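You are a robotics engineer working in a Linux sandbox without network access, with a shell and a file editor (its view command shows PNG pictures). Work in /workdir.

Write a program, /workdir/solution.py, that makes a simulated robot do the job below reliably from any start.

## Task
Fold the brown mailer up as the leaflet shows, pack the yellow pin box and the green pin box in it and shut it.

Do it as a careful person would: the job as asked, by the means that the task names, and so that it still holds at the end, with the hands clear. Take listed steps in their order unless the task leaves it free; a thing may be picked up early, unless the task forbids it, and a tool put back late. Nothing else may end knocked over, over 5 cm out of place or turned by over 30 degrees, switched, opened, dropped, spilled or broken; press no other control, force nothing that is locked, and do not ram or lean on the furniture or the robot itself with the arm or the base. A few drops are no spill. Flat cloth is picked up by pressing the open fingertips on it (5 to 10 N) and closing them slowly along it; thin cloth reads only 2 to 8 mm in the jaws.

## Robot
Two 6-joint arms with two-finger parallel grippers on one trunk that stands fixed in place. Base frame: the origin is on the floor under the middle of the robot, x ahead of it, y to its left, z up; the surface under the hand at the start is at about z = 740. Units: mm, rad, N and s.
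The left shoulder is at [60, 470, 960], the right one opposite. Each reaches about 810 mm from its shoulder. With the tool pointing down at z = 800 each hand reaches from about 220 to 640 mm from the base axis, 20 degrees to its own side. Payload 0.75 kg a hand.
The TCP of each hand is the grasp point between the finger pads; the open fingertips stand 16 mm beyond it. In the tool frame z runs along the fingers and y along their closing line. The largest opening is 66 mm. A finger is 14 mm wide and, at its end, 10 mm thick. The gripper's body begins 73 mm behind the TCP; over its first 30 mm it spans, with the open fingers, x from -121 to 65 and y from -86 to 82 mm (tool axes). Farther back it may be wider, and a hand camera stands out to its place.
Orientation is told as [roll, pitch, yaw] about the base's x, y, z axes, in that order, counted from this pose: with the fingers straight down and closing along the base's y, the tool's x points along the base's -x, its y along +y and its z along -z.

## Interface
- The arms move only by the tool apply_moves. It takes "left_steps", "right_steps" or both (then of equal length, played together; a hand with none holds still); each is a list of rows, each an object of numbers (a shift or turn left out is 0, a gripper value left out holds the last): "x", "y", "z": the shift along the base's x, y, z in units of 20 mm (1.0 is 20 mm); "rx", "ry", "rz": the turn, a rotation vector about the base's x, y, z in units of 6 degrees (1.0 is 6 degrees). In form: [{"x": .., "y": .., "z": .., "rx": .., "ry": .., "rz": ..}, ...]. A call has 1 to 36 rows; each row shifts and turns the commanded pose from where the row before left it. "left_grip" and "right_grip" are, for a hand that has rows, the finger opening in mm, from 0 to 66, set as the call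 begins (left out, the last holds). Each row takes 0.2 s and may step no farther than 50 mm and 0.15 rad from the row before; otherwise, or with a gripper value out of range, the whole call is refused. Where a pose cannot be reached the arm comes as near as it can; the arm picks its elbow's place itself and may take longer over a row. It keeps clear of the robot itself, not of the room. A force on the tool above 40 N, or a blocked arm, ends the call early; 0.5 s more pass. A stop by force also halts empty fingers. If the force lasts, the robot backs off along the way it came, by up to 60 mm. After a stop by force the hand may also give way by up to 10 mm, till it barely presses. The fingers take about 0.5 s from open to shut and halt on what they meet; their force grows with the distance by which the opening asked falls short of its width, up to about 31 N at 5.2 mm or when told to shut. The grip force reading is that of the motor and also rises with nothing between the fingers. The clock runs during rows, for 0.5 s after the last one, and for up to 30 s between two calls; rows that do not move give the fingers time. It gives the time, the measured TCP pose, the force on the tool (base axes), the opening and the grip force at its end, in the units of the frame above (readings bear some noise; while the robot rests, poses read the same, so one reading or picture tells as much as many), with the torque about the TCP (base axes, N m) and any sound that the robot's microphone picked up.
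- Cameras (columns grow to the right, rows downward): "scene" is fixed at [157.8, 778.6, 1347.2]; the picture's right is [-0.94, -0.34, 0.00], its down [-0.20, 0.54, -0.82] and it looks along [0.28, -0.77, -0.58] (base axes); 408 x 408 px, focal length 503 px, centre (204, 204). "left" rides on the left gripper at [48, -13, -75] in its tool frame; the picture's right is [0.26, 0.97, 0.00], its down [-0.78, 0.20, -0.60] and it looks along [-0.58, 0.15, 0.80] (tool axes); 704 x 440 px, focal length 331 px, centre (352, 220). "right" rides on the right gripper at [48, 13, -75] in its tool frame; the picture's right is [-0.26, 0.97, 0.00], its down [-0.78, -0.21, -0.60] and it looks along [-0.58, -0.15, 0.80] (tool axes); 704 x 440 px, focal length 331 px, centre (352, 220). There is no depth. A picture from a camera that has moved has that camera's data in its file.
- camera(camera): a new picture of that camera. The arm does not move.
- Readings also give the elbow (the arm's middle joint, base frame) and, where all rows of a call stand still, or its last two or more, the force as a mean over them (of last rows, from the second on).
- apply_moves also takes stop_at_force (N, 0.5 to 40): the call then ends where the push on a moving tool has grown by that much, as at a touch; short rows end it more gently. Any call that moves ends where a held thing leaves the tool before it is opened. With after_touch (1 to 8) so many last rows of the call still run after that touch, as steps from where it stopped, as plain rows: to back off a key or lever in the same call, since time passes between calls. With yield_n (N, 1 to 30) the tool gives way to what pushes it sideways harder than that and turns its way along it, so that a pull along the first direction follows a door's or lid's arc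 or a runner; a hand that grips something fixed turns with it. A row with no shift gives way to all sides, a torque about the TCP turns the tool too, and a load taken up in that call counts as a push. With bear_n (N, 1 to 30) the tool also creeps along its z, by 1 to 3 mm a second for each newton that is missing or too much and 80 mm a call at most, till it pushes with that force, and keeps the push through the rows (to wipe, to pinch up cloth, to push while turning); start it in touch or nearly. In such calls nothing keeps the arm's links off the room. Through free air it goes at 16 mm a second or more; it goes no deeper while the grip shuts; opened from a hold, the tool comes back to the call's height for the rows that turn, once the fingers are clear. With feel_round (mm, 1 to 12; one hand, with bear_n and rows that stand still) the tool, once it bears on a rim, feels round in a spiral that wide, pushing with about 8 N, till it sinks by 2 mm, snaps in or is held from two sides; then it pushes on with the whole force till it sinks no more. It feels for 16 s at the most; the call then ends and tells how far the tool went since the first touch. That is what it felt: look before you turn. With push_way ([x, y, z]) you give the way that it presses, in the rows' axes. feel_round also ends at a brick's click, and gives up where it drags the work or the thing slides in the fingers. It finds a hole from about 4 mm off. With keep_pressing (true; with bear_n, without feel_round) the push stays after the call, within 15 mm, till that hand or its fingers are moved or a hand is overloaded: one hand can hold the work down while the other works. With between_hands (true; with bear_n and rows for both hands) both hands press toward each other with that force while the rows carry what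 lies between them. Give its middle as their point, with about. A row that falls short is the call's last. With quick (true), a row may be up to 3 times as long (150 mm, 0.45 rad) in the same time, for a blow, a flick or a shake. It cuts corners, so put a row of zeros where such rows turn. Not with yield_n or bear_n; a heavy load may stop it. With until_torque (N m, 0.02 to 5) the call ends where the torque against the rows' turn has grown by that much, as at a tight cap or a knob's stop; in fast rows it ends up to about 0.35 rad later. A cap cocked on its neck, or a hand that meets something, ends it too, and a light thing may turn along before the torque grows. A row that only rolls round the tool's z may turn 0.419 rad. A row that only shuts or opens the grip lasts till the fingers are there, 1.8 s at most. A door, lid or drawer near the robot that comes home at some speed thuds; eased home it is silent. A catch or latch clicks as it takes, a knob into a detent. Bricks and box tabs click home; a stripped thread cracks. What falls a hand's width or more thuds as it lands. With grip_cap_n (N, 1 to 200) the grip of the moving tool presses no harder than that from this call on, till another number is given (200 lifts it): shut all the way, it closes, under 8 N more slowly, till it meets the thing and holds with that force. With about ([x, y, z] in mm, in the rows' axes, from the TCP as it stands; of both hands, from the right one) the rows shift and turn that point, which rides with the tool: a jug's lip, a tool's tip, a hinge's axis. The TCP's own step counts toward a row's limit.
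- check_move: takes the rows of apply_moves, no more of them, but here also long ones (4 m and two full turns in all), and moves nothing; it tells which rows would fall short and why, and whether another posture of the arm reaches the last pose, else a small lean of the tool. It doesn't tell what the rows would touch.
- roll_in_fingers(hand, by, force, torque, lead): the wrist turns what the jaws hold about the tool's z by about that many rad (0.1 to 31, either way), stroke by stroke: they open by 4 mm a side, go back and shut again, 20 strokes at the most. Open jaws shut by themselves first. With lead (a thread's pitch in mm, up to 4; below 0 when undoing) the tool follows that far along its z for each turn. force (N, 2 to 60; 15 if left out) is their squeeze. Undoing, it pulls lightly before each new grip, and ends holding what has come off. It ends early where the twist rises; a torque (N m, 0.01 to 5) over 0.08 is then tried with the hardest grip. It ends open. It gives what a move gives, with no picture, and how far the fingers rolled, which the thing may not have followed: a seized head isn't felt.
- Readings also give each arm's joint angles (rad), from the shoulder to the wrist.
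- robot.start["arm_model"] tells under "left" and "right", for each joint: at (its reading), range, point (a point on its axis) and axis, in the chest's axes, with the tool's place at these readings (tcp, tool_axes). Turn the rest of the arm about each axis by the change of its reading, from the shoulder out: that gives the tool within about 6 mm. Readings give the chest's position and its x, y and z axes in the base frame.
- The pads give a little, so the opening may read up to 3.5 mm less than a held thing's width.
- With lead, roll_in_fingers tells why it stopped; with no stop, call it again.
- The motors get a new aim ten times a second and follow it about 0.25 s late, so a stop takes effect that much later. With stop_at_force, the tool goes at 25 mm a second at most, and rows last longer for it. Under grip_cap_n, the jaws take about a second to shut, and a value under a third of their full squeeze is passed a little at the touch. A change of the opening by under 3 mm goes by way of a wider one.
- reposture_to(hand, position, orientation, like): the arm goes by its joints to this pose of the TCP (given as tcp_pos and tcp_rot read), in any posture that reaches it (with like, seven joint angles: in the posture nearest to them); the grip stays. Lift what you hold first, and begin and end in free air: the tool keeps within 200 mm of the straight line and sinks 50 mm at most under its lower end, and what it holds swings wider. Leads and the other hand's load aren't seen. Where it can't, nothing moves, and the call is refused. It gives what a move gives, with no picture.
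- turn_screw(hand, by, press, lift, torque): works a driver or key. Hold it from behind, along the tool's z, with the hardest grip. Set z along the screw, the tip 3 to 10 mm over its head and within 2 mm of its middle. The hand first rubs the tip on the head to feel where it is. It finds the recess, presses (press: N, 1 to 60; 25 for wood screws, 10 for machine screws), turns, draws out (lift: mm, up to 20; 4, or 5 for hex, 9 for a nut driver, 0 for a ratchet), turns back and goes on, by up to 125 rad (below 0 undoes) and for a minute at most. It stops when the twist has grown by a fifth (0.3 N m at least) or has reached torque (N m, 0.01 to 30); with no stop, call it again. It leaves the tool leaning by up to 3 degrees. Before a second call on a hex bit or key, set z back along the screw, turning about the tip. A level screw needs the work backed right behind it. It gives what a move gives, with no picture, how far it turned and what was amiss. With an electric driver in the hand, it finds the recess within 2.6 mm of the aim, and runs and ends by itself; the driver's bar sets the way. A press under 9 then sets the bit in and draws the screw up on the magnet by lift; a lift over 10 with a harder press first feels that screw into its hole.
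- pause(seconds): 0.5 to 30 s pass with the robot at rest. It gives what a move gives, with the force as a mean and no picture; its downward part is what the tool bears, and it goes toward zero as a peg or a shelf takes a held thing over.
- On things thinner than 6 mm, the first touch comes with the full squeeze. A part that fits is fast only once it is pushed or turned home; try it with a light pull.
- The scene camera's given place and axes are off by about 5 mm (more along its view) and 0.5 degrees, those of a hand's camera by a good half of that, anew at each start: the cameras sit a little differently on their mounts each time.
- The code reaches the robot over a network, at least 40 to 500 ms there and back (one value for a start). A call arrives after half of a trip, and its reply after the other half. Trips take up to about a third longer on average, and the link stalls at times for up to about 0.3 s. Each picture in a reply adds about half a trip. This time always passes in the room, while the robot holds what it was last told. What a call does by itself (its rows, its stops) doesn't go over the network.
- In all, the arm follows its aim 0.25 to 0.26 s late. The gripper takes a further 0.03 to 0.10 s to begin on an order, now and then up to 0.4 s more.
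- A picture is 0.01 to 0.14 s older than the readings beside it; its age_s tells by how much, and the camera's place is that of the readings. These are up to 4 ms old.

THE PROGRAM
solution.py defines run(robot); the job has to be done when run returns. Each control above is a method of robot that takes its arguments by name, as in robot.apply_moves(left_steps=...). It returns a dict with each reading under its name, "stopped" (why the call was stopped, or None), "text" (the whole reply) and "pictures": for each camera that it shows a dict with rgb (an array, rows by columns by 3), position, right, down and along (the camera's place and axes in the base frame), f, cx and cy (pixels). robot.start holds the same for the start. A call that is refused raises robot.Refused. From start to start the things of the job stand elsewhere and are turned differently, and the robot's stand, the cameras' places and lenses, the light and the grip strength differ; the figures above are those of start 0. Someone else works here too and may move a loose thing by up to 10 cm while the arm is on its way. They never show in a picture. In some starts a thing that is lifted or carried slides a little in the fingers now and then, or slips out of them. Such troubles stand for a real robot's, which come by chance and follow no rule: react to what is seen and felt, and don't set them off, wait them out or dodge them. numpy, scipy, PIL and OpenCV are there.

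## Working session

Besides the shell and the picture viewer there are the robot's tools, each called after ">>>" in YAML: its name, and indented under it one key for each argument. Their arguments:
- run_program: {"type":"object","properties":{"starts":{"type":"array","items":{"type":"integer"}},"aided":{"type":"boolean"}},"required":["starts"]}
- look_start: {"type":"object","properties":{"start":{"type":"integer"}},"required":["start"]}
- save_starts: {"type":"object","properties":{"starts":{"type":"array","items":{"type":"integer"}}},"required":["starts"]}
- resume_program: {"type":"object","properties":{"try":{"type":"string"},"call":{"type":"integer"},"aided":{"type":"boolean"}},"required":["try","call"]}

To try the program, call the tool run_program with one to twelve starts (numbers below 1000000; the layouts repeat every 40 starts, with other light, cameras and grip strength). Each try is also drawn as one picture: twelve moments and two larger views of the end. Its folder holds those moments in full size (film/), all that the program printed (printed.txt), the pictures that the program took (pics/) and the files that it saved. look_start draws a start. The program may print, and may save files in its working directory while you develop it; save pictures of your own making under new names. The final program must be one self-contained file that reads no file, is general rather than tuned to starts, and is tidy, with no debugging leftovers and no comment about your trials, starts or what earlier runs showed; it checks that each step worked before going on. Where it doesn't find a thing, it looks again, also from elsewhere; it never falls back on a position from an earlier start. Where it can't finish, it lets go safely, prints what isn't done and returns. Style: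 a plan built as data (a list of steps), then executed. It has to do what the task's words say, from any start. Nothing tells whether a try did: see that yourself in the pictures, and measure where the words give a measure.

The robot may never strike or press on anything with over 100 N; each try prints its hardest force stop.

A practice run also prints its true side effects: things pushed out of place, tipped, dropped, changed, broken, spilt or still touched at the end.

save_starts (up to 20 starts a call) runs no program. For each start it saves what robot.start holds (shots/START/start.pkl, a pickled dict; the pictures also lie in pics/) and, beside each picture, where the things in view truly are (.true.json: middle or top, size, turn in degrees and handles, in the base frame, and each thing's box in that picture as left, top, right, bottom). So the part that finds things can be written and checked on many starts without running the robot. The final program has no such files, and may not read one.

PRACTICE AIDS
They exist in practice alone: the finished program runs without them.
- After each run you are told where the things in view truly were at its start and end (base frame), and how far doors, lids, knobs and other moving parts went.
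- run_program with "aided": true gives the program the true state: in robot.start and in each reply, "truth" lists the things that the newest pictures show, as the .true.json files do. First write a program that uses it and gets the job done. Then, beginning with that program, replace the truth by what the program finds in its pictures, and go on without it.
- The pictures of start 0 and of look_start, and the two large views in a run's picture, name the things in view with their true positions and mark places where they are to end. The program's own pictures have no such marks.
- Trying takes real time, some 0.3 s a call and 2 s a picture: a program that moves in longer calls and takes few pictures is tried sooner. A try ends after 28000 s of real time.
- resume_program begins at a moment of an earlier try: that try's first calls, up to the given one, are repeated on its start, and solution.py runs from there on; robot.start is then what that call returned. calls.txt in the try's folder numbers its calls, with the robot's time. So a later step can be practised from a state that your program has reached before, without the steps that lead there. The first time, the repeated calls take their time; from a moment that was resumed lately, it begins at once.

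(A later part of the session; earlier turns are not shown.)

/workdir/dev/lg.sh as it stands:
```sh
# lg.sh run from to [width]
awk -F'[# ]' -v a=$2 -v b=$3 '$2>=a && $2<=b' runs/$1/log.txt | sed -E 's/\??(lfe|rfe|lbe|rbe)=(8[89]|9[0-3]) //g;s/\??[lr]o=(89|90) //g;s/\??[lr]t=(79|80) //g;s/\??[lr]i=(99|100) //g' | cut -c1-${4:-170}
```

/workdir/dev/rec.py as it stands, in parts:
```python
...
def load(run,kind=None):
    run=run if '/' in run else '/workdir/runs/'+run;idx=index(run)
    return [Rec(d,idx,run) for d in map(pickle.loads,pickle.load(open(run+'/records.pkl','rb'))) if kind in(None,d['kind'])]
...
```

View /workdir/runs/063_start54/film.png

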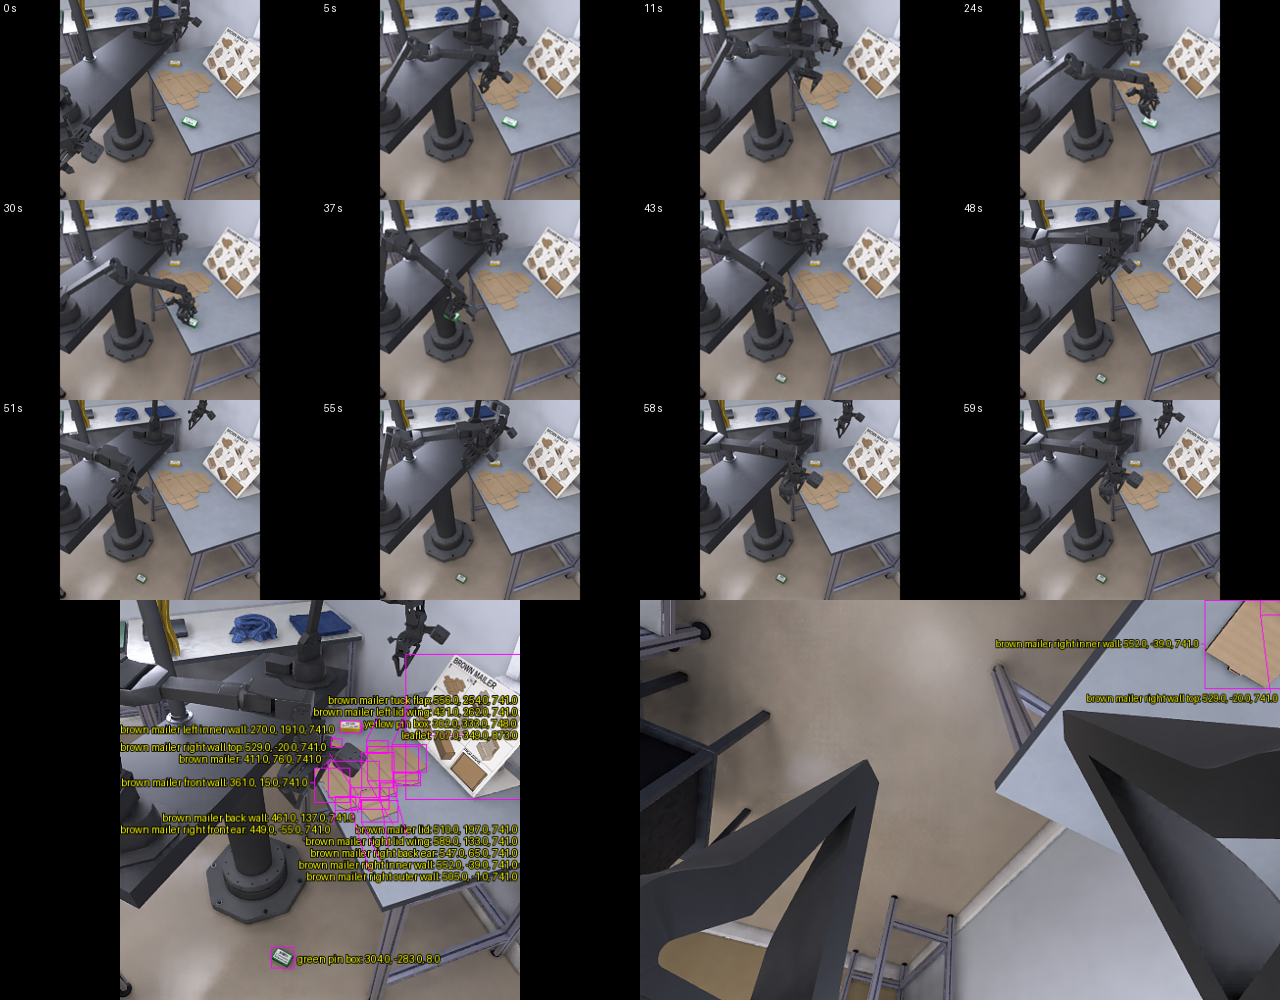

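```bash
cd /workdir && python - <<'E'
import json,numpy as np
for S in range(40):
    T={t['name']:t for c in('scene','left','right') for t in json.load(open(f'shots/{S}/pics/000_{c}.true.json'))['things']}
    l=T.get('leaflet');m=T['brown mailer']
    print(S,'M',m['centre'][:2],round((m['yaw']+180)%180-90),'leaf',l and (l['centre'][:2],l['yaw']),[T[n+' pin box']['centre'][:2] for n in('yellow','green') if n+' pin box' in T])
E
bash dev/lg.sh 063_start43 14 24 | cut -c1-200
```

```text
0 M [300.0, 71.0] 9 leaf None [[385.0, 315.0], [259.0, -239.0]]
1 M [317.0, -20.0] -26 leaf None [[271.0, 232.0], [450.0, -363.0]]
2 M [278.0, 32.0] -5 leaf None [[440.0, 270.0], [338.0, -288.0]]
3 M [325.0, 134.0] -30 leaf None [[266.0, 378.0], [414.0, -302.0]]
4 M [374.0, -205.0] 22 leaf None [[328.0, 149.0], [532.0, -420.0]]
5 M [283.0, -135.0] 22 leaf None [[443.0, 101.0], [270.0, -427.0]]
6 M [356.0, 46.0] 28 leaf None [[253.0, 390.0], [404.0, -328.0]]
7 M [337.0, 56.0] -12 leaf None [[333.0, 425.0], [318.0, -219.0]]
8 M [416.0, -185.0] -40 leaf None [[396.0, 114.0], [356.0, -481.0]]
9 M [344.0, 20.0] -33 leaf None [[304.0, 279.0], [282.0, -373.0]]
10 M [302.0, 39.0] -18 leaf None [[318.0, 398.0], [367.0, -286.0]]
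11 M [352.0, 0.0] 2 leaf None [[477.0, 322.0], [354.0, -289.0]]
12 M [298.0, 23.0] -26 leaf None [[494.0, 183.0], [426.0, -358.0]]
13 M [328.0, 42.0] 15 leaf None [[412.0, 229.0], [389.0, -292.0]]
14 M [411.0, 76.0] 51 leaf None [[302.0, 333.0], [596.0, -169.0]]
15 M [309.0, 18.0] 22 leaf None [[428.0, 358.0], [320.0, -367.0]]
16 M [340.0, -134.0] 2 leaf None [[364.0, 177.0], [401.0, -486.0]]
17 M [355.0, -75.0] -20 leaf None [[539.0, 105.0], [437.0, -357.0]]
18 M [360.0, 20.0] -4 leaf None [[376.0, 303.0], [511.0, -268.0]]
19 M [349.0, -22.0] 7 leaf None [[451.0, 251.0], [361.0, -338.0]]
20 M [349.0, -162.0] -7 leaf None [[368.0, 169.0], [486.0, -493.0]]
21 M [290.0, -56.0] 28 leaf None [[281.0, 245.0], [356.0, -392.0]]
22 M [380.0, -181.0] -12 leaf None [[381.0, 189.0], [576.0, -444.0]]
23 M [302.0, 27.0] 7 leaf None [[272.0, 293.0], [377.0, -339.0]]
24 M [312.0, -47.0] 15 leaf None [[348.0, 257.0], [300.0, -374.0]]
25 M [384.0, -187.0] 12 leaf None [[520.0, 78.0], [513.0, -397.0]]
26 M [287.0, -38.0] 21 leaf None [[335.0, 241.0], [306.0, -330.0]]
27 M [308.0, -68.0] 14 leaf None [[293.0, 218.0], [298.0, -450.0]]
28 M [321.0, -28.0] -10 leaf None [[350.0, 290.0], [535.0, -244.0]]
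29 M [327.0, -52.0] -6 leaf None [[390.0, 252.0], [435.0, -332.0]]
30 M [360.0, -201.0] 1 leaf None [[359.0, 126.0], [558.0, -383.0]]
31 M [349.0, -130.0] 5 leaf None [[526.0, 173.0], [360.0, -459.0]]
32 M [306.0, -8.0] 7 leaf None [[402.0, 306.0], [453.0, -224.0]]
33 M [366.0, -154.0] 10 leaf None [[546.0, 186.0], [492.0, -433.0]]
34 M [325.0, -43.0] 2 leaf None [[302.0, 317.0], [406.0, -289.0]]
35 M [353.0, -51.0] -35 leaf None [[325.0, 360.0], [317.0, -284.0]]
36 M [357.0, -146.0] -29 leaf None [[402.0, 175.0], [449.0, -547.0]]
37 M [370.0, -165.0] 21 leaf None [[495.0, 203.0], [365.0, -455.0]]
38 M [343.0, 13.0] -2 leaf None [[388.0, 283.0], [416.0, -288.0]]
39 M [330.0, -141.0] 5 leaf None [[422.0, 122.0], [486.0, -475.0]]
#14 yellow pin err (-3,-2) -0
#15 pick:1506 L(-173,179,27) e(1,0,1) F(5,2,8) w66 |  M=(325,134,741)/-30/0
#16 pick:1507 L(-173,181,8) e(0,1,3) F(-1,0,26) w65 |  M=(325,134,741)/-30/0
#17 pick:1509 L(-172,181,7) e(1,1,2) F(-4,-1,18) w49 |  M=(325,134,741)/-30/0
#18 park:1542 L(-120,178,24) e(0,0,-4) F(-1,1,1) w49 |  M=(325,134,741)/-30/0
#19 park:1544 L(-120,178,7) e(0,0,1) F(-5,0,20) w49 |  M=(325,134,741)/-30/0
#20 park:1545 L(-122,182,8) e(0,0,0) F(1,0,2) w56 |  M=(325,134,741)/-30/0
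#21 park:1547 L(-119,177,75) e(0,-1,-0) F(-1,1,-10) w56 |  M=(325,134,741)/-30/0
#22 yellow pin err (-1,-1) 0
#23 pick:1500 R(292,-333,77) e(-1,2,2) F(-10,-13,2) w66 |  M=(325,134,741)/-30/0
#24 green pin err (1,1) -1
== 17 shut the lid #395 t755 x1 ?F=89 ?B=91 ?L=87 ?T=93 lw=93 rw=93 M=(320,-19,741)/-1/0
```

```bash
cd /workdir && bash dev/lg.sh 063_start51 368 386 | sed -e 's/lo=.*ri=[0-9]*//' | cut -c1-210; echo; bash dev/lg.sh 063_start45 378 413 | sed -e 's/lo=.*ri=[0-9]*//' | cut -c1-210
```

```text
#368 fit err (0.0,0.7) 0.3 q0.96 
#369 shut_lid:1429 R(59,0,183) e(-3,-3,-7) F(-15,-16,-1) w44 | ?F=90 B=85 T=63 lw=100 rw=100 M=(360,-17,741)/0/0
#370 shut_lid:1432 R(-13,6,128) e(1,2,2) F(3,5,10) w44 | F=90 B=91 L=30 T=94 lw=100 rw=100 M=(359,-15,741)/0/0
#371 shut_lid:1434 L(74,15,41) e(-1,0,1) F(-12,10,6) w0 | F=90 B=91 L=30 T=94 lw=100 rw=100 M=(359,-15,741)/0/0
#372 shut_lid:1435 L(61,15,42) e(1,-1,2) F(17,-10,-10) w0 | F=90 B=91 L=30 T=94 lw=100 rw=100 M=(359,-15,741)/0/0
#373 shut_lid:1439 L(63,15,40) e(0,-1,1) F(-11,9,7) w0 R(-12,5,115) e(1,1,1) F(1,6,8) w44 | F=90 B=91 L=34 T=108 lw=100 rw=100 M=(359,-15,741)/0/0
#374 shut_lid:1439 L(63,15,41) e(0,0,2) F(-12,9,7) w0 R(-7,4,107) e(0,0,3) F(-2,5,11) w45 | F=90 B=91 L=33 T=117 lw=100 rw=100 M=(360,-16,741)/1/0
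#375 shut_lid:1439 L(63,15,41) e(0,0,2) F(10,-6,2) w0 R(-7,4,107) e(0,0,2) F(-9,-7,7) w45 | F=90 B=91 L=33 T=117 lw=100 rw=100 M=(360,-15,741)/1/0
#376 shut_lid:1439 L(64,15,40) e(1,-1,1) F(12,-4,4) w0 R(-10,5,99) e(1,1,4) F(0,7,14) w46 | F=90 B=91 L=39 T=117 lw=100 rw=100 M=(360,-15,741)/1/0
#377 shut_lid:1439 L(63,16,40) e(0,0,0) F(-3,4,5) w0 R(-14,5,92) e(2,1,8) F(-4,1,15) w46 | F=90 B=91 L=45 T=117 lw=100 rw=100 M=(360,-15,741)/1/0
#378 shut_lid:1439 L(63,16,40) e(0,1,0) F(-10,10,7) w0 R(-18,7,79) e(3,3,9) F(-1,3,12) w46 | F=90 B=91 L=59 T=117 lw=100 rw=100 M=(360,-15,741)/1/0
#379 STOP stopped in row 13 (right hand): the held thing left the tool; the comm
#379 shut_lid:1442 R(-45,6,69) e(0,0,0) F(5,9,0) w43 | F=90 B=91 L=76 T=101 lw=100 rw=100 M=(343,-17,741)/0/0
#380 shut_lid:1442 R(-48,3,63) e(1,-1,-1) F(4,7,6) w43 | F=90 B=91 L=82 T=97 lw=100 rw=100 M=(342,-19,741)/0/0
#381 shut_lid:1443 R(-49,3,60) e(1,-1,7) F(-11,-18,10) w43 | F=89 B=91 L=87 T=93 lw=100 rw=100 M=(342,-19,741)/0/0
#383 shut_lid:1445 L(92,169,51) e(4,-1,11) F(14,-5,-10) w0 R(-49,5,110) e(1,1,4) F(1,2,-9) w43 | F=89 B=91 L=87 T=93 lw=100 rw=100 M=(342,-18,741)/0/0
#384 observe:944 L(-15,214,147) e(4,-2,7) F(13,-3,-4) w66 R(-22,-212,139) e(-1,3,-1) F(12,6,-6) w66 | ?F=89 ?B=91 ?L=87 ?T=93 lw=100 rw=100 M=(342,-18,741)/0/0
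#386 fit err (-0.6,0.3) 0.6 q0.97 

#379 shut_lid:1445 L(93,168,50) e(5,-2,11) F(14,-5,-10) w0 R(-49,6,109) e(1,2,3) F(2,1,-7) w44 | F=90 B=91 L=84 T=95 lw=101 rw=101 M=(333,-16,741)/0/0
#380 observe:944 L(-16,212,149) e(4,-3,9) F(12,-5,-3) w66 R(-22,-217,135) e(-2,-2,-5) F(10,5,-5) w66 | ?F=90 ?B=91 ?L=84 ?T=95 lw=101 rw=101 M=(333,-16,741)/0/0
#382 fit err (-0.4,0.3) 0.2 q0.96 
#383 hold_front:1077 L(-48,57,70) e(3,0,8) F(-6,10,6) w34 | F=90 B=91 L=84 T=95 lw=101 rw=101 M=(333,-16,741)/0/0
#384 hold_front:1078 L(-44,42,57) e(8,-6,19) F(-6,14,17) w34 | F=89 B=91 L=91 T=88 lw=101 rw=101 M=(336,-24,741)/1/0
#385 hold_front:1078 L(-44,41,57) e(7,-7,19) F(3,1,13) w34 | F=89 B=91 L=91 T=88 lw=101 rw=101 M=(336,-24,741)/1/0
#386 hold_front:1078 L(-45,42,57) e(6,-6,19) F(1,0,13) w35 | F=89 B=91 L=91 T=88 lw=100 rw=101 M=(335,-24,741)/1/0
#387 hold_front:1078 L(-46,42,58) e(5,-6,20) F(4,-1,14) w34 | F=89 B=91 L=91 T=88 lw=100 rw=101 M=(335,-24,741)/1/0
#388 hold_front:1079 L(-49,42,57) e(3,-6,19) F(-2,2,12) w2 | F=90 B=90 L=93 T=87 lw=100 rw=101 M=(335,-24,741)/0/0
#389 observe:944 R(-21,-216,138) e(0,-1,-2) F(12,3,-4) w66 | F=90 B=90 L=93 T=87 lw=100 rw=101 M=(335,-24,742)/0/0
#390 fit err (0.5,1.9) -0.2 q0.92 
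#391 drag:1029 L(-34,49,57) e(-3,-9,19) F(-12,7,12) w2 | F=90 B=90 L=93 T=87 lw=100 rw=101 M=(351,-25,741)/-2/0
#392 let_front_go:1087 L(-57,55,57) e(-4,-9,19) F(-2,0,0) w23 | F=90 B=89 L=93 T=86 lw=100 rw=101 M=(358,-26,741)/-3/0
#393 let_front_go:1088 L(-44,139,128) e(1,-1,8) F(10,-11,-6) w24 | F=90 ?B=89 L=93 T=86 lw=100 ?rw=101 M=(357,-25,741)/-4/0
#394 observe:944 L(-24,212,145) e(0,-2,5) F(11,-7,-5) w66 R(-18,-216,140) e(-1,0,-0) F(-10,-2,0) w66 | ?F=90 ?B=89 ?L=93 ?T=86 lw=100 rw=101 M=(357,-25,741)/-4/0
#396 fit err (0.0,-0.4) -0.3 q0.99 
#397 shut_lid:1429 R(-48,3,50) e(1,-1,12) F(-6,-16,19) w44 | F=90 B=89 L=94 T=86 lw=100 rw=101 M=(359,-21,741)/-4/0
#398 shut_lid:1432 R(-14,6,128) e(0,2,2) F(0,1,-8) w44 | F=90 B=88 L=94 T=85 lw=100 rw=101 M=(373,-14,741)/-3/0
#399 shut_lid:1434 L(76,16,44) e(1,1,5) F(-16,11,8) w0 | F=90 B=89 L=94 T=85 lw=100 rw=101 M=(369,-16,741)/-2/0
#400 shut_lid:1435 L(64,15,45) e(4,0,6) F(20,-11,-10) w0 | F=90 B=89 L=94 T=86 lw=100 rw=101 M=(358,-15,741)/-2/0
#401 shut_lid:1439 L(60,13,42) e(-3,-2,3) F(-15,10,7) w0 R(-11,0,111) e(2,-4,-2) F(1,0,4) w44 | F=90 B=89 L=94 T=86 lw=100 rw=101 M=(355,-16,741)/-2/0
#402 shut_lid:1439 L(59,15,38) e(-4,0,-2) F(8,-3,2) w0 R(-1,-1,103) e(5,-5,-2) F(2,2,5) w44 | F=90 B=89 L=94 T=86 lw=100 rw=101 M=(351,-16,741)/-1/0
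#403 shut_lid:1439 L(60,14,41) e(-3,-2,1) F(20,-11,-11) w0 R(-2,-1,105) e(5,-5,-0) F(5,9,-5) w44 | F=90 B=89 L=93 T=86 lw=100 rw=101 M=(348,-16,741)/-1/0
#404 shut_lid:1439 L(60,14,42) e(-3,-1,2) F(19,-12,-10) w0 R(-5,0,95) e(6,-4,-0) F(1,2,7) w44 | F=90 B=89 L=93 T=86 lw=100 rw=101 M=(345,-16,741)/0/0
#405 shut_lid:1439 L(62,15,42) e(-1,0,2) F(18,-11,-11) w0 R(-9,0,83) e(6,-4,-1) F(1,2,5) w44 | F=90 B=89 L=93 T=86 lw=100 rw=101 M=(343,-16,741)/0/0
#406 shut_lid:1439 L(61,16,40) e(-2,1,0) F(8,-4,2) w0 R(-14,0,70) e(6,-4,0) F(1,2,5) w44 | F=90 B=89 L=93 T=86 lw=100 rw=101 M=(341,-15,741)/0/0
#407 shut_lid:1442 R(-50,3,63) e(-1,-1,-1) F(-7,-16,3) w44 | F=90 B=89 L=93 T=86 lw=100 rw=101 M=(341,-15,741)/0/0
#408 shut_lid:1443 R(-51,1,55) e(-1,-3,2) F(-9,-19,9) w43 | F=90 B=89 L=94 T=86 lw=100 rw=101 M=(341,-15,741)/0/0
#410 shut_lid:1445 L(90,171,43) e(2,0,4) F(15,-5,-11) w0 R(-51,6,110) e(0,2,4) F(2,3,-7) w44 | F=90 ?B=89 L=94 T=86 lw=100 rw=101 M=(341,-14,741)/0/0
#411 observe:944 L(-34,212,142) e(1,-1,2) F(12,-4,-4) w66 R(-7,-216,138) e(-2,0,-2) F(10,5,-6) w66 | ?F=90 ?B=89 ?L=94 ?T=86 lw=100 rw=101 M=(341,-14,741)/0/0
#413 fit err (-1.1,-0.1) -0.2 q0.97 
```

```bash
cd /workdir && cat src/e_sight.py | sed -n 1,207p; sed -n 1,75p src/c_vision.py
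```

```text
# ------------------------------------------------------------------ fitting models to pictures

Fit = namedtuple("Fit", "box angles agreement")     # agreement: the share of the outline that lies on edges


def slid(pose, x, y, degrees):
    """A pose shifted over the table and turned on the spot."""
    return moved(pose, vec(x, y, 0, 0, 0, np.radians(degrees)))


def climb(score, pose, steps, lever):
    """Shift and turn a pose for as long as its score rises; lever is the radius at which a turn counts as a step."""
    best = score(pose)
    for step in steps:
        moves = np.vstack([np.eye(3), -np.eye(3)]) * step * vec(1, 1, np.degrees(1 / lever))
        for _ in range(12):
            tries = [slid(pose, *move) for move in moves]
            scores = [score(candidate) for candidate in tries]
            if max(scores) <= best:
                break
            best, pose = max(scores), tries[np.argmax(scores)]
    return pose


class Canvas:
    """A picture's evidence for a colour, at a reduced size, to hold outlines against."""

    def __init__(self, view, colour, shrink):
        self.view, self.shrink, self.to_camera = view, shrink, inverse(view.pose)
        self.blocked = view.own_fingers()
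        self.shown = view.shows(colour)
        self.evidence = cv2.resize(self.shown * (1 - self.blocked), None, fx=1 / shrink, fy=1 / shrink,
                                   interpolation=cv2.INTER_AREA)

    def cover(self, solids, holes=()):
        """Mask of the pixels that these convex solids cover, each given by its corners in the base frame."""
        mask = np.zeros(self.evidence.shape, np.uint8)
        for value, group in ((1, solids), (0, holes)):
            for corners in group:
                pixels = (self.view.project(apply(self.to_camera, corners)) + 0.5) / self.shrink - 0.5
                hull = cv2.convexHull(np.clip(pixels * 16, -80000, 80000).astype(np.int32))
                cv2.fillConvexPoly(mask, hull, value, shift=4)
        return mask

    def score(self, solids, holes=()):
        return float((self.evidence * self.cover(solids, holes)).sum())


def mailer_solids(box, angles):
    return [apply(box @ panel_pose(name, angles), corners) for name, corners in SLABS.items()]


def search_mailer(views, box, angles, unsure):
    """The pose, and the angles within their ranges, at which the model covers most card."""
    canvases = [Canvas(view, "card", 3) for view in views]

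    def score(pose, folds):
        solids = mailer_solids(pose, folds)
        return sum(canvas.score(solids) for canvas in canvases)

    likely = dict(angles)
    for steps in ((24, 12, 6), (6, 3), (3, 1.5)):
        box = climb(lambda pose: score(pose, angles), box, steps, 130)
        for name, (least, most) in unsure.items():
            angles = max(({**angles, name: angle} for angle in np.linspace(least, most, int(most - least) // 4 + 2)),
                         key=lambda folds: score(box, folds) - 0.25 * abs(folds[name] - likely[name]))
    return box, angles


def outline_of(canvas, box, angles):
    """The rim samples that lie on the mailer's outline in a picture: their panels, and their numbers there."""
    cover = canvas.cover(mailer_solids(box, angles))
    chosen = {}
    for name, rim in RIMS.items():
        pose = canvas.to_camera @ box @ panel_pose(name, angles)
        points, along, out = apply(pose, rim[:, 0]), rim[:, 1] @ pose[:3, :3].T, rim[:, 2] @ pose[:3, :3].T
        pixels, normal = edge_normals(canvas.view, points, along, out)
        free = [canvas.view.sample(cover, pixels + normal * beyond, 1, 0) == 0 for beyond in (1.6, 4)]
        chosen[name] = rim[free[0] & free[1]]
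    return chosen


def refine_mailer(views, box, angles, unsure):
    """Draw the model's outline onto the card's edges."""
    names = list(CREASES)
    spread = np.r_[30, 30, 0.3, np.radians([np.clip(np.ptp(unsure.get(name, (0, 12))) / 4, 1, 12) for name in names]),
                   np.tile([1.5, 1.5, 1.5, 0.005, 0.005, 0.005], len(views))]
    canvases = [Canvas(view, "card", 1) for view in views]
    cameras = [view.pose for view in views]
    start, x = (box, angles), np.zeros(len(spread))
    for reach in (12, 8, 6, 4, 3):
        lhs, rhs, agreeing, total = np.diag(spread ** -2), -x / spread ** 2, 0, 0
        for k, canvas in enumerate(canvases):
            part = slice(3 + len(names) + 6 * k, 9 + len(names) + 6 * k)
            canvas.to_camera = inverse(nudged(cameras[k], x[part]))
            chosen = outline_of(canvas, box, angles)
            poses = {name: canvas.to_camera @ box @ panel_pose(name, angles) for name in PANELS}
            owner = np.concatenate([[name] * len(rim) for name, rim in chosen.items()])
            points = np.vstack([apply(poses[name], rim[:, 0]) for name, rim in chosen.items()])
            along, out = (np.vstack([rim[:, j] @ poses[name][:3, :3].T for name, rim in chosen.items()]) for j in (1, 2))
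            seen, found, targets, normal = find_edges(canvas.view, canvas.shown, points, along, out, reach,
                                                      canvas.blocked, 0.1)
            owner, points = owner[found], points[found]
            error, by_camera = edge_terms(canvas.view, points, targets[found], normal[found])
            pull = -by_camera[:, :3]
            jac = np.zeros((len(points), len(x)))
            jac[:, part], jac[:, :2] = by_camera, pull @ canvas.to_camera[:3, :2]
            jac[:, 2] = np.cross(points - poses["base"][:3, 3], pull) @ poses["base"][:3, 2]
            for j, (name, (_, point, axis)) in enumerate(CREASES.items()):
                carried = np.isin(owner, [panel for panel in PANELS if name in lineage(panel)])
                moment = np.cross(points - apply(poses[name], (*point, CARD / 2)), pull)
                jac[:, 3 + j] = carried * (moment @ (poses[name][:3, :2] @ axis))
            weight = 0.15 / (1 + (error / (reach / 3)) ** 2)
            lhs, rhs = lhs + jac.T @ (jac * weight[:, None]), rhs + jac.T @ (weight * error)
            agreeing, total = agreeing + (abs(error) < 2).sum(), total + seen.sum()
        x += np.linalg.solve(lhs, rhs)
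        box = slid(start[0], x[0], x[1], np.degrees(x[2]))
        angles = {name: start[1][name] + np.degrees(change) for name, change in zip(names, x[3:])}
    return Fit(box, angles, agreeing / max(total, 100))


def fit_mailer(views, box, angles, unsure):
    return refine_mailer(views, *search_mailer(views, box, angles, unsure), unsure)


# ------------------------------------------------------------------ finding things on the table

def table_grid(height, step):
    x, y = np.mgrid[60:760:step, -700:700:step]
    return np.dstack([x, y, np.full(x.shape, height)]).astype(float)


def tints_at(view, points):
    """The tints that a picture has at these points, without those that the dark robot hides."""
    seen = np.stack([view.read_off(image, points) for image in (*cv2.split(view.tint), view.light)], -1)
    return seen[seen[..., 2] > 65][:, :2]


def guess_cast(view):
    """The card's tint in a camera, from that of the table, which is the coldest thing in front of the robot."""
    tints = tints_at(view, table_grid(TABLE, 10)[18:54, 25:115])
    if len(tints) < 50:
        tints = view.tint.reshape(-1, 2)
    return np.median(tints[tints[:, 0] <= np.percentile(tints[:, 0], 35)], 0) + (0.5, 0.04)


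def learn_casts(views, box):
    """Note the card's tint in each camera, from pictures of the flat blank."""
    points = apply(box, [(x, y, CARD) for x in range(-90, 230, 5) for y in range(-65, 66, 5)])
    for view in views:
        tints = np.vstack([tints_at(other, points) for other in views if other.name == view.name])
        if len(tints) > 200:
            view.casts[view.name] = np.median(tints, 0)


def spot_blank(views):
    """The flat blank's pose, by laying its outline over the pictures as seen from above; None if it fits nowhere."""
    step, half = 5, 60
    grid = table_grid(TABLE + CARD, step)
    evidence = np.zeros(grid.shape[:2], np.float32)
    for view in views:
        if view.name not in view.casts:
            view.casts[view.name] = guess_cast(view)
        evidence += view.read_off(view.shows("card") * (view.light > 55) * (1 - view.own_fingers()), grid)
    best, pose = 0.3, None
    for angle in range(-180, 180, 4):
        inside = np.zeros((2 * half + 1,) * 2, np.uint8)
        cv2.fillPoly(inside, [np.round((OUTLINE @ rot_z(angle)[:2, :2].T)[:, ::-1] / step + half).astype(np.int32)], 1)
        template = 2.0 * inside - cv2.dilate(inside, np.ones((11, 11), np.uint8))
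        scores = cv2.filter2D(np.clip(evidence, -1, 1), -1, template / abs(template).sum(),
                              borderType=cv2.BORDER_CONSTANT)
        if scores.max() > best:
            best, pose = scores.max(), frame(rot_z(angle), grid.reshape(-1, 3)[scores.argmax()] - CARD * UP)
    return pose


PIN_COLOURS = ("yellow", "green")
PIN_CORNERS = slab([(-37.5, -24), (37.5, -24), (37.5, 24), (-37.5, 24)], 16)
PIN_LABEL = PIN_CORNERS[4:] * vec(0.9, 0.83, 1)


def spot_pin(views, name, floor):
    """A pin box's pose, from the picture that shows most of its coloured rim; None if none shows enough."""
    best, found = 120, None
    for view in views:
        canvas, camera = Canvas(view, name, 1), view.pose

        def score(pose):
            return canvas.score([apply(pose, PIN_CORNERS)], [apply(pose, PIN_LABEL)])

        blobs = cv2.dilate((canvas.evidence > 0).astype(np.uint8), np.ones((9, 9), np.uint8))
        _, _, stats, middles = cv2.connectedComponentsWithStats(blobs)
        for k in 1 + np.argsort(-stats[1:, cv2.CC_STAT_AREA])[:3]:
            ray = camera[:3, :3] @ vec(*(middles[k] - view.centre) / view.focal, 1)
            depth = (floor + 12 - camera[2, 3]) / min(ray[2], -0.01)
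            x, y, _ = camera[:3, 3] + depth * ray
            if not (120 < x < 700 and abs(y) < 700 and stats[k, cv2.CC_STAT_AREA] > 150):
                continue
            starts = [frame(rot_z(angle), (x, y, floor)) for angle in range(0, 180, 30)]
            pose = max((climb(score, start, (12, 6, 3), 30) for start in starts), key=score)
            pose = climb(score, pose, (1.5, 0.7), 30)
            area = score(pose) * (depth / view.focal) ** 2
            if area > best:
                best, found = area, pose
    return found


# ------------------------------------------------------------------ pictures

class View:
    """One picture, with what is needed to project into it."""

    def __init__(self, picture, arms, name, casts):
        self.name, self.casts = name, casts
        self.focal = picture["f"]
        self.centre = vec(picture["cx"] - 0.5, picture["cy"] - 0.5)
        axes = np.stack([picture["right"], picture["down"], picture["along"]], 1)
        self.given = frame(orthonormal(axes), picture["position"])
        self.arm = arm = arms.get(name)
        if arm:
            self.q, self.opening = arm.q.copy(), arm.opening
            self.on_tool = inverse(arm.read_pose) @ self.given
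        self.take(np.asarray(picture["rgb"]))

    def take(self, rgb):
        self.rgb = rgb
        red, green, blue = cv2.split(cv2.GaussianBlur(rgb.astype(np.float32), (0, 0), 0.7) + 4)
        self.light, self.warm = (red + green + blue) / 3 - 4, red - blue
        self.tint = np.dstack([np.log(red / blue), np.log(green / np.sqrt(red * blue))])

    def shows(self, colour):
        """For each pixel, from -1 to 1, whether it has this colour. Tints count from the card's in this camera."""
        warm, green = cv2.split(self.tint - self.casts[self.name])
        signs = {"card": ((warm + 0.2) / 0.2, (0.022 - cv2.blur(green, (3, 3))) / 0.012),
                 "yellow": ((green - 0.14) / 0.06, (warm - 0.2) / 0.15),
                 "green": ((green - 0.14) / 0.06, (-0.2 - warm) / 0.15)}[colour]
        return np.clip(np.minimum(np.minimum(*signs), (self.light - 22) / 8), -1, 1).astype(np.float32)

    def read_off(self, image, points, outside=0.0):
        """An image's values where these points of the base frame appear."""
        return self.sample(image, self.project(apply(inverse(self.pose), points)), outside)

    @property
    def pose(self):
        """The camera's pose by the calibration as it stands."""
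        if not self.arm:
            return self.given
        return self.arm.forward(self.q + self.arm.offset)[0] @ self.on_tool @ self.arm.mount

    def project(self, points):
        """Pixels of points given in the camera's frame."""
        return points[..., :2] / np.maximum(points[..., 2:], 1.0) * self.focal + self.centre

    def sample(self, image, pixels, outside=np.nan, order=1):
        return ndimage.map_coordinates(image, [pixels[..., 1], pixels[..., 0]], order=order, cval=outside)

    def own_fingers(self):
        """Mask of the pixels that the camera's own hand may cover."""
        mask = np.zeros(self.light.shape, np.uint8)
        for side in (1, -1) if self.arm else ():
            corners = apply(inverse(self.on_tool @ self.arm.mount), finger_corners(side, self.opening, 58))
            pixels = self.project(corners)
            cv2.fillConvexPoly(mask, cv2.convexHull(np.clip(pixels, -5000, 5000).astype(np.int32)), 1)
        return cv2.dilate(mask, np.ones((21, 21), np.uint8)).astype(np.float32)


def finger_corners(side, opening, length):
    """Corners of a finger's last stretch, a tapering wedge, in the fingertip frame."""
    return np.array([[x, side * (opening / 2 + y), 1 - s] for s in (0, length)
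                     for x in (-2 - 0.42 * s, 8 + 0.18 * s) for y in (0.138 * s, 1.7 + 0.5 * s)])


def edge_normals(view, points, along, outward):
    """Pixels of edge points given in the camera's frame, and the edges' outward normals in the picture."""
    pixels = view.project(points)
    tangent = view.project(points + 0.1 * along) - pixels
    normal = np.c_[-tangent[:, 1], tangent[:, 0]] / (np.linalg.norm(tangent, axis=1)[:, None] + 1e-9)
    return pixels, normal * np.sign(((view.project(points + 0.1 * outward) - pixels) * normal).sum(1))[:, None]
```

```bash
cd /workdir && cat > /tmp/top.py <<'E'
import pickle,numpy as np,cv2,sys
tiles=[]
xs=np.arange(900,-100,-5.);ys=np.arange(700,-800,-5.)
X,Y=np.meshgrid(xs,ys,indexing='ij');P=np.stack([X,Y,X*0+740],-1)
for S in range(40):
    st=pickle.load(open(f'shots/{S}/start.pkl','rb'));p=st['pictures']['scene']
    d=P-np.array(p['position']);z=d@np.array(p['along']);u=p['cx']+p['f']*(d@np.array(p['right']))/z;v=p['cy']+p['f']*(d@np.array(p['down']))/z
    im=cv2.remap(np.asarray(p['rgb']),u.astype('f4'),v.astype('f4'),cv2.INTER_LINEAR).copy()
    for x,y in((332,-20),(312,-280),(312,240)): cv2.circle(im,(int((700-y)/5),int((900-x)/5)),3,(255,0,0),-1)
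    cv2.putText(im,str(S),(3,18),0,.6,(255,255,0),2);tiles.append(im)
sh=np.vstack([np.hstack(tiles[i:i+5]) for i in range(0,40,5)]);cv2.imwrite('/tmp/top.png',sh[...,::-1])
E
python /tmp/top.py
```

```text
(no output)
```

View /tmp/top.png

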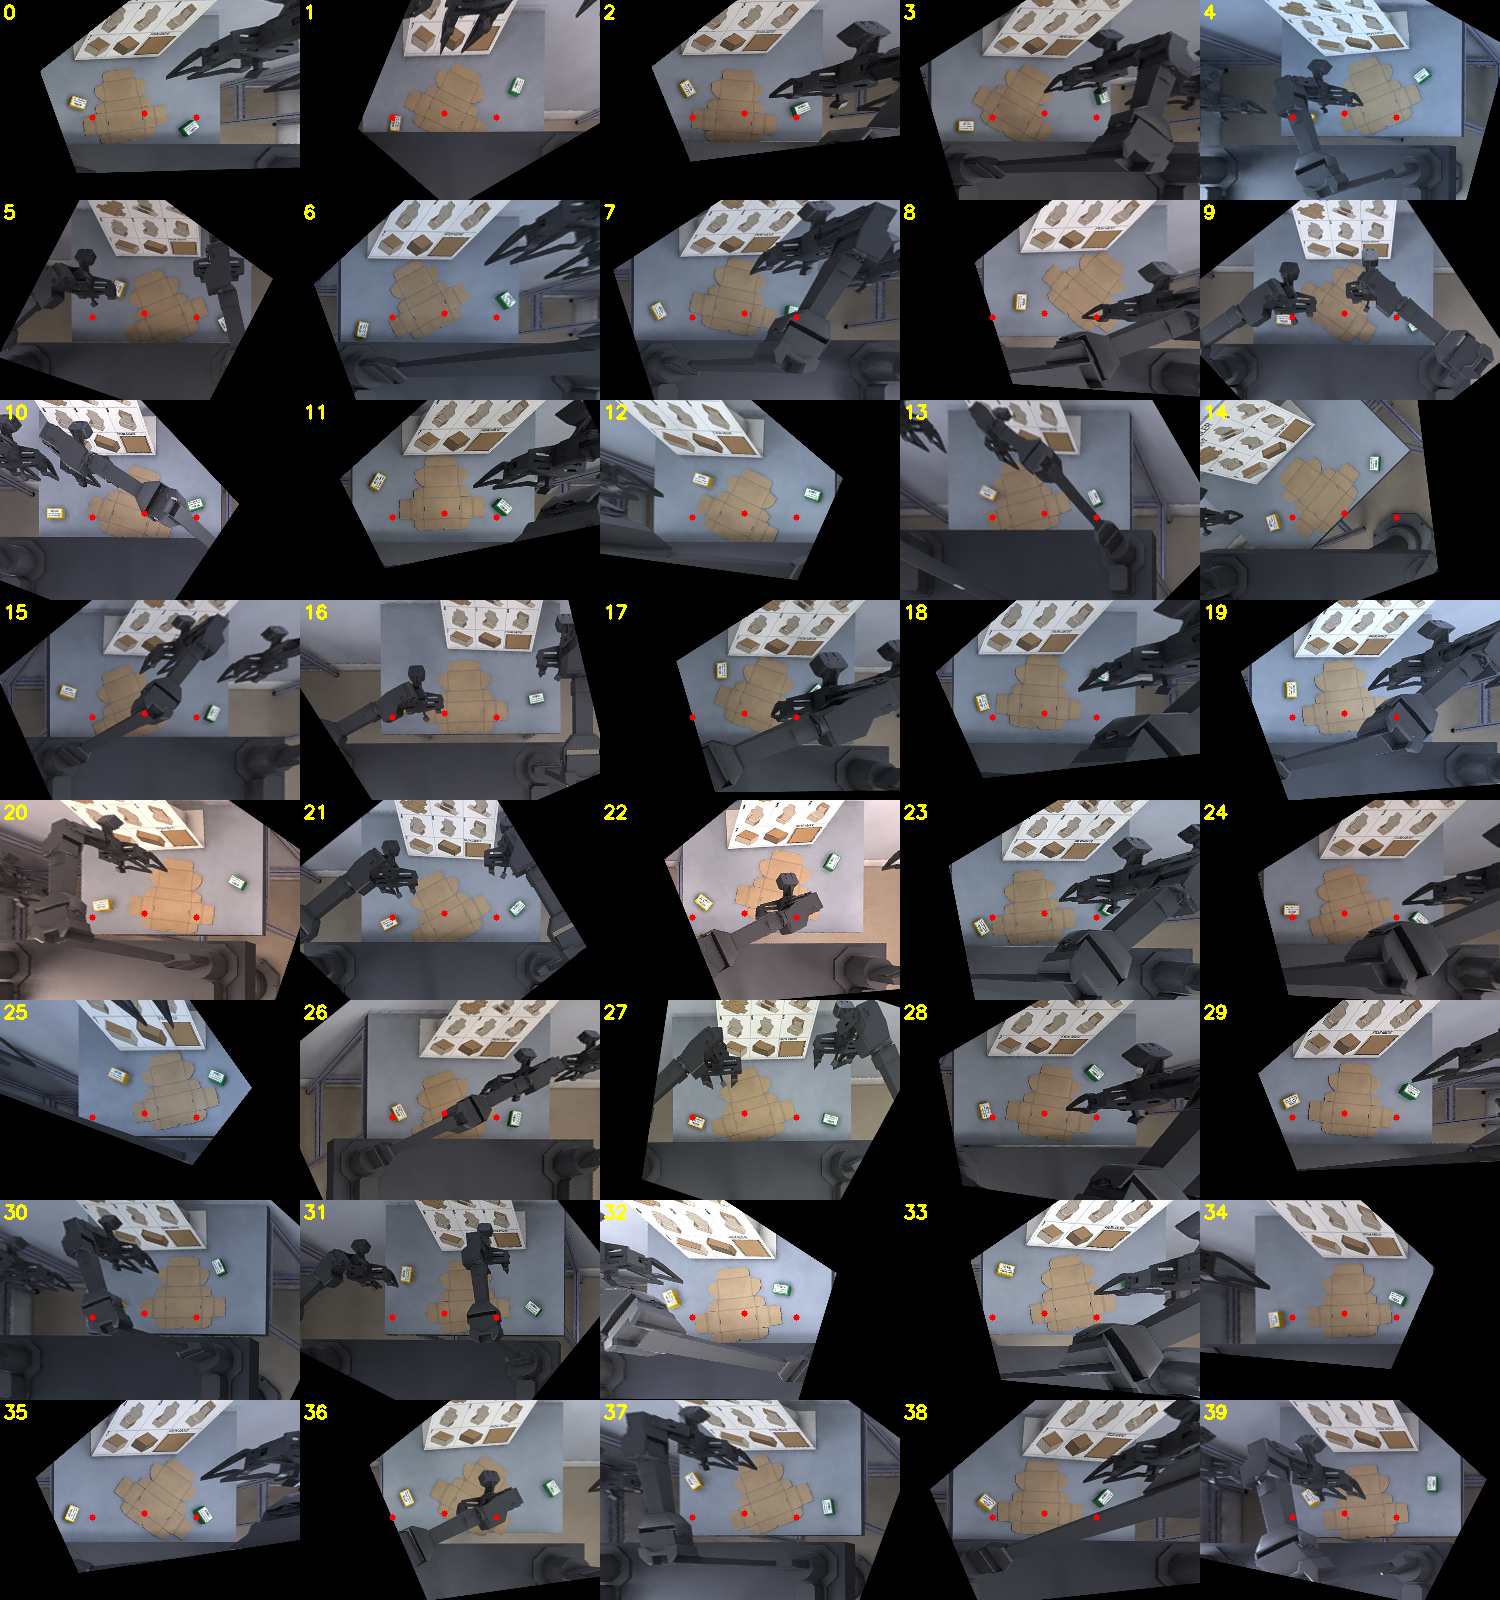

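```bash
cd /workdir && bash dev/lg.sh 063_start69 378 388 | sed -e 's/lo=.*ri=[0-9]*//' | cut -c1-210; for r in runs/063_* runs/061_*; do echo $r; grep "pick:15[0-9]*\|park:\|pack:" $r/log.txt | awk '{split($3,a,/[(,)]/); if (a[4]<12) {print $2,a[4],$4,$5,$6}}' | tr '\n' ';' | sed 's/pick:1/p/g;s/park:1/k/g;s/pack:1/c/g'; echo; done | cut -c1-700
```

```text
#378 fit err (-2.3,0.6) -0.6 q0.94 
#379 shut_lid:1429 R(57,3,186) e(0,-1,-3) F(-2,-3,3) w44 | ?F=91 B=83 T=58 lw=100 rw=100 M=(347,-19,741)/1/0
#380 shut_lid:1432 R(-8,6,145) e(6,2,19) F(-3,-7,18) w44 | F=91 B=88 L=18 T=108 lw=100 rw=100 M=(347,-18,742)/1/0
#381 shut_lid:1434 L(75,16,40) e(0,1,1) F(-13,9,7) w0 | F=91 B=88 L=19 T=111 lw=100 rw=100 M=(348,-17,742)/1/0
#382 shut_lid:1435 L(68,18,42) e(7,2,2) F(20,-12,-11) w0 | F=91 B=90 L=17 T=115 lw=100 rw=100 M=(348,-16,741)/1/0
#383 shut_lid:1439 L(64,15,40) e(1,0,1) F(-8,10,8) w0 R(-4,8,144) e(9,4,31) F(-3,-3,28) w44 | F=91 B=90 L=10 T=117 lw=100 rw=100 M=(348,-16,742)/1/1
#384 shut_lid:1439 L(66,15,40) e(3,0,1) F(-8,8,6) w0 R(10,8,144) e(17,4,39) F(4,9,37) w44 | F=91 B=90 L=2 T=117 lw=100 rw=100 M=(348,-16,743)/1/2
#385 shut_lid:1439 L(64,15,40) e(1,0,0) F(-10,9,8) w0 R(6,8,144) e(12,4,39) F(-9,-12,28) w44 | F=91 B=90 L=6 T=117 lw=100 rw=100 M=(348,-16,744)/1/3
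#386 shut_lid:1439 L(65,16,38) e(0,0,0) F(2,-1,-0) w0 R(11,9,145) e(0,0,0) F(0,0,4) w45 | F=91 B=90 L=2 T=116 lw=100 rw=100 M=(348,-15,744)/1/3
#387 get_clear:1671 L(65,16,38) e(1,0,-0) F(2,-1,0) w24 R(9,10,145) e(-1,1,0) F(1,2,3) w66 | F=91 B=90 L=-2 T=106 lw=100 rw=100 M=(337,-23,748)/10/7
#388 get_clear:1680 L(79,61,65) e(-1,0,-0) F(14,-10,-10) w24 | F=91 B=90 T=104 lw=100 rw=100 M=(337,-23,749)/10/8
runs/063_start43
p507 8 e(0,1,3) F(-1,0,26) w65;p509 7 e(1,1,2) F(-4,-1,18) w49;k544 7 e(0,0,1) F(-5,0,20) w49;k545 8 e(0,0,0) F(1,0,2) w56;p507 4 e(-1,-1,-1) F(-7,-11,5) w66;p509 4 e(0,-1,-1) F(-3,-6,8) w47;k544 5 e(-2,-2,-1) F(-5,-11,5) w47;k545 5 e(-1,0,-1) F(-6,-10,5) w66;p507 6 e(-1,-1,1) F(4,-2,6) w66;p509 6 e(-1,-1,1) F(4,-2,8) w47;c575 9 e(-2,1,1) F(-1,0,6) w47;c576 7 e(-2,0,-1) F(1,-5,5) w56;p507 4 e(-1,-1,-1) F(2,0,6) w66;p509 4 e(-1,0,-1) F(4,2,10) w47;c575 8 e(-1,-2,-1) F(2,4,5) w47;c576 6 e(-2,-2,-2) F(-1,-4,3) w56;
runs/063_start45
p507 3 e(0,1,-2) F(3,-5,6) w66;p509 2 e(0,1,-3) F(3,-8,6) w48;k544 6 e(0,1,-0) F(2,-3,7) w48;k545 6 e(0,1,-0) F(0,-1,-0) w66;p507 5 e(-1,0,-0) F(-8,8,6) w66;p509 5 e(0,-2,-0) F(-7,5,5) w47;c575 9 e(-1,2,0) F(-8,15,7) w47;c576 8 e(-1,1,-1) F(-5,8,5) w56;p507 5 e(-1,0,0) F(-6,-3,6) w66;p509 5 e(0,0,-0) F(-6,-2,6) w47;c575 11 e(0,0,3) F(-1,-4,10) w47;c576 8 e(0,0,-1) F(-1,-4,6) w56;
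runs/063_start51
p507 5 e(0,-1,-0) F(-6,-4,5) w66;p509 4 e(0,-1,-1) F(-14,-7,8) w47;k544 4 e(-1,-1,-2) F(4,1,7) w47;k545 4 e(-2,-1,-2) F(-3,-3,4) w66;p507 4 e(-2,2,-1) F(-4,2,5) w66;p509 3 e(-2,2,-2) F(-9,3,6) w47;c575 7 e(0,0,-1) F(2,-3,6) w47;c576 7 e(0,0,-1) F(1,0,4) w56;p507 3 e(-3,-1,-2) F(-1,-1,6) w66;p509 3 e(-3,0,-2) F(7,1,9) w47;c575 9 e(1,1,0) F(-9,-16,4) w47;c576 9 e(1,2,0) F(-7,-12,4) w56;
runs/063_start54
p507 3 e(-2,1,-2) F(-23,7,7) w66;p509 3 e(-1,1,-2) F(-2,1,6) w47;k544 5 e(-1,0,-1) F(4,-1,4) w47;k545 4 e(-1,0,-2) F(5,-2,4) w66;#23  the green pin;
runs/063_start62
p507 6 e(0,0,1) F(-7,5,6) w66;p509 6 e(1,0,1) F(-7,3,5) w47;k544 6 e(-1,0,0) F(2,0,7) w47;k545 5 e(-1,0,-1) F(0,0,5) w66;p507 4 e(-1,1,-1) F(1,-1,6) w66;p509 4 e(-1,1,-2) F(-1,2,6) w47;#303  the yellow pin;p507 5 e(-1,2,0) F(2,-3,4) w66;p509 5 e(-1,2,-0) F(5,-5,9) w47;c575 10 e(0,3,1) F(-6,10,6) w47;c576 7 e(-1,4,-1) F(-5,7,5) w56;p507 3 e(-4,-1,-2) F(-18,-1,11) w65;p509 3 e(-1,1,-2) F(-12,-1,7) w47;c575 8 e(0,-1,-1) F(2,4,9) w47;c576 7 e(0,-1,-1) F(1,2,8) w56;
runs/063_start69
p507 4 e(0,1,-1) F(-5,3,5) w66;p509 4 e(0,1,-1) F(-6,4,6) w47;k544 8 e(0,-1,2) F(4,-1,6) w47;k545 7 e(0,0,1) F(2,-1,0) w66;p507 6 e(0,-1,1) F(3,2,5) w66;p509 5 e(-1,-1,0) F(-5,-3,7) w47;k544 6 e(0,-1,0) F(2,1,5) w47;k545 6 e(0,-1,-0) F(4,1,1) w66;p507 3 e(0,1,-2) F(3,-1,8) w66;p509 3 e(0,1,-2) F(2,1,6) w47;c575 7 e(0,1,-1) F(2,-3,4) w47;c576 7 e(0,1,-2) F(1,-1,-0) w56;p507 5 e(0,0,-0) F(2,1,6) w66;p509 4 e(-1,0,-1) F(0,-1,8) w47;c575 9 e(0,0,0) F(0,0,8) w47;c576 9 e(1,-1,0) F(0,0,0) w56;
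runs/061_start11
p501 5 e(0,0,0) F(3,2,6) w66;p503 4 e(0,-1,-1) F(1,1,6) w47;k538 6 e(-1,0,-0) F(5,3,6) w47;k539 5 e(-2,0,-1) F(0,0,6) w66;p501 5 e(-1,0,-1) F(1,0,4) w66;p503 4 e(-1,0,-1) F(6,-2,7) w47;c569 8 e(-1,2,-0) F(1,-4,6) w47;c570 7 e(0,2,-2) F(-2,4,3) w56;p501 6 e(0,-1,1) F(-6,-2,5) w66;p503 6 e(1,0,0) F(-5,-2,7) w47;c569 11 e(1,1,3) F(-10,-14,7) w47;c570 10 e(1,1,2) F(-8,-12,5) w56;
runs/061_start22
p501 4 e(-1,1,-1) F(-1,1,5) w66;p503 4 e(-1,1,-1) F(0,0,7) w47;k538 6 e(0,0,-0) F(3,-2,5) w47;k539 4 e(-1,0,-2) F(1,-2,5) w66;p501 5 e(0,0,-0) F(3,-2,5) w66;p503 5 e(0,0,-1) F(7,-3,11) w47;c569 10 e(0,1,2) F(-3,4,8) w47;c570 7 e(0,2,-2) F(-7,10,5) w56;p501 6 e(1,0,1) F(-13,0,4) w66;p503 7 e(3,0,1) F(-1,0,4) w47;c569 11 e(0,0,3) F(1,1,9) w47;c570 8 e(0,0,-1) F(2,3,5) w56;
runs/061_start24
p501 6 e(-1,1,1) F(-2,4,6) w66;p503 5 e(-1,0,0) F(-2,2,7) w48;k538 6 e(0,1,-0) F(3,-3,8) w48;k539 5 e(-1,2,-1) F(-1,2,5) w66;p501 5 e(-1,0,0) F(4,-3,6) w66;p503 4 e(-1,0,-0) F(8,-5,13) w47;#296  the yellow pin;p501 4 e(0,-1,-1) F(-9,8,6) w66;p503 3 e(1,-2,-2) F(-10,7,4) w0;#314  the left hand;p501 3 e(0,-1,-2) F(-7,7,7) w66;p503 3 e(0,-1,-2) F(-6,5,6) w47;#332  the yellow pin;p501 4 e(-1,0,-1) F(3,-1,6) w66;p503 4 e(-1,-1,-1) F(3,-1,6) w47;c569 9 e(0,4,0) F(-9,11,8) w47;c570 7 e(1,3,-2) F(-3,5,6) w56;p501 6 e(-1,0,1) F(-5,-1,7) w66;p503 6 e(0,-1,1) F(-7,-3,6) w47;#371  the green pin;p501 3 e(-1,0,-2) F(-3,-2,6) w66;p503 3 e(-1,-1,-2) F(0,1,9) w47;c570 6 e(-1,-1,-2) F(-5,-10,6) w56;
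runs/061_start5
p501 5 e(0,2,0) F(2,-4,5) w66;p503 5 e(0,2,-0) F(-3,12,5) w47;k538 6 e(0,1,-0) F(0,-2,4) w47;k539 5 e(-1,1,-1) F(1,-3,0) w66;p501 4 e(-1,0,-1) F(-9,7,6) w66;p503 4 e(0,-1,-1) F(-3,4,5) w47;c569 9 e(1,-1,0) F(-5,11,5) w47;c570 8 e(0,-2,-1) F(-7,13,4) w56;p501 6 e(-2,-1,0) F(-6,0,6) w66;p503 5 e(-1,-1,0) F(-2,2,9) w47;c569 11 e(0,0,3) F(-9,-13,8) w47;c570 10 e(1,1,1) F(-2,-1,5) w56;
```

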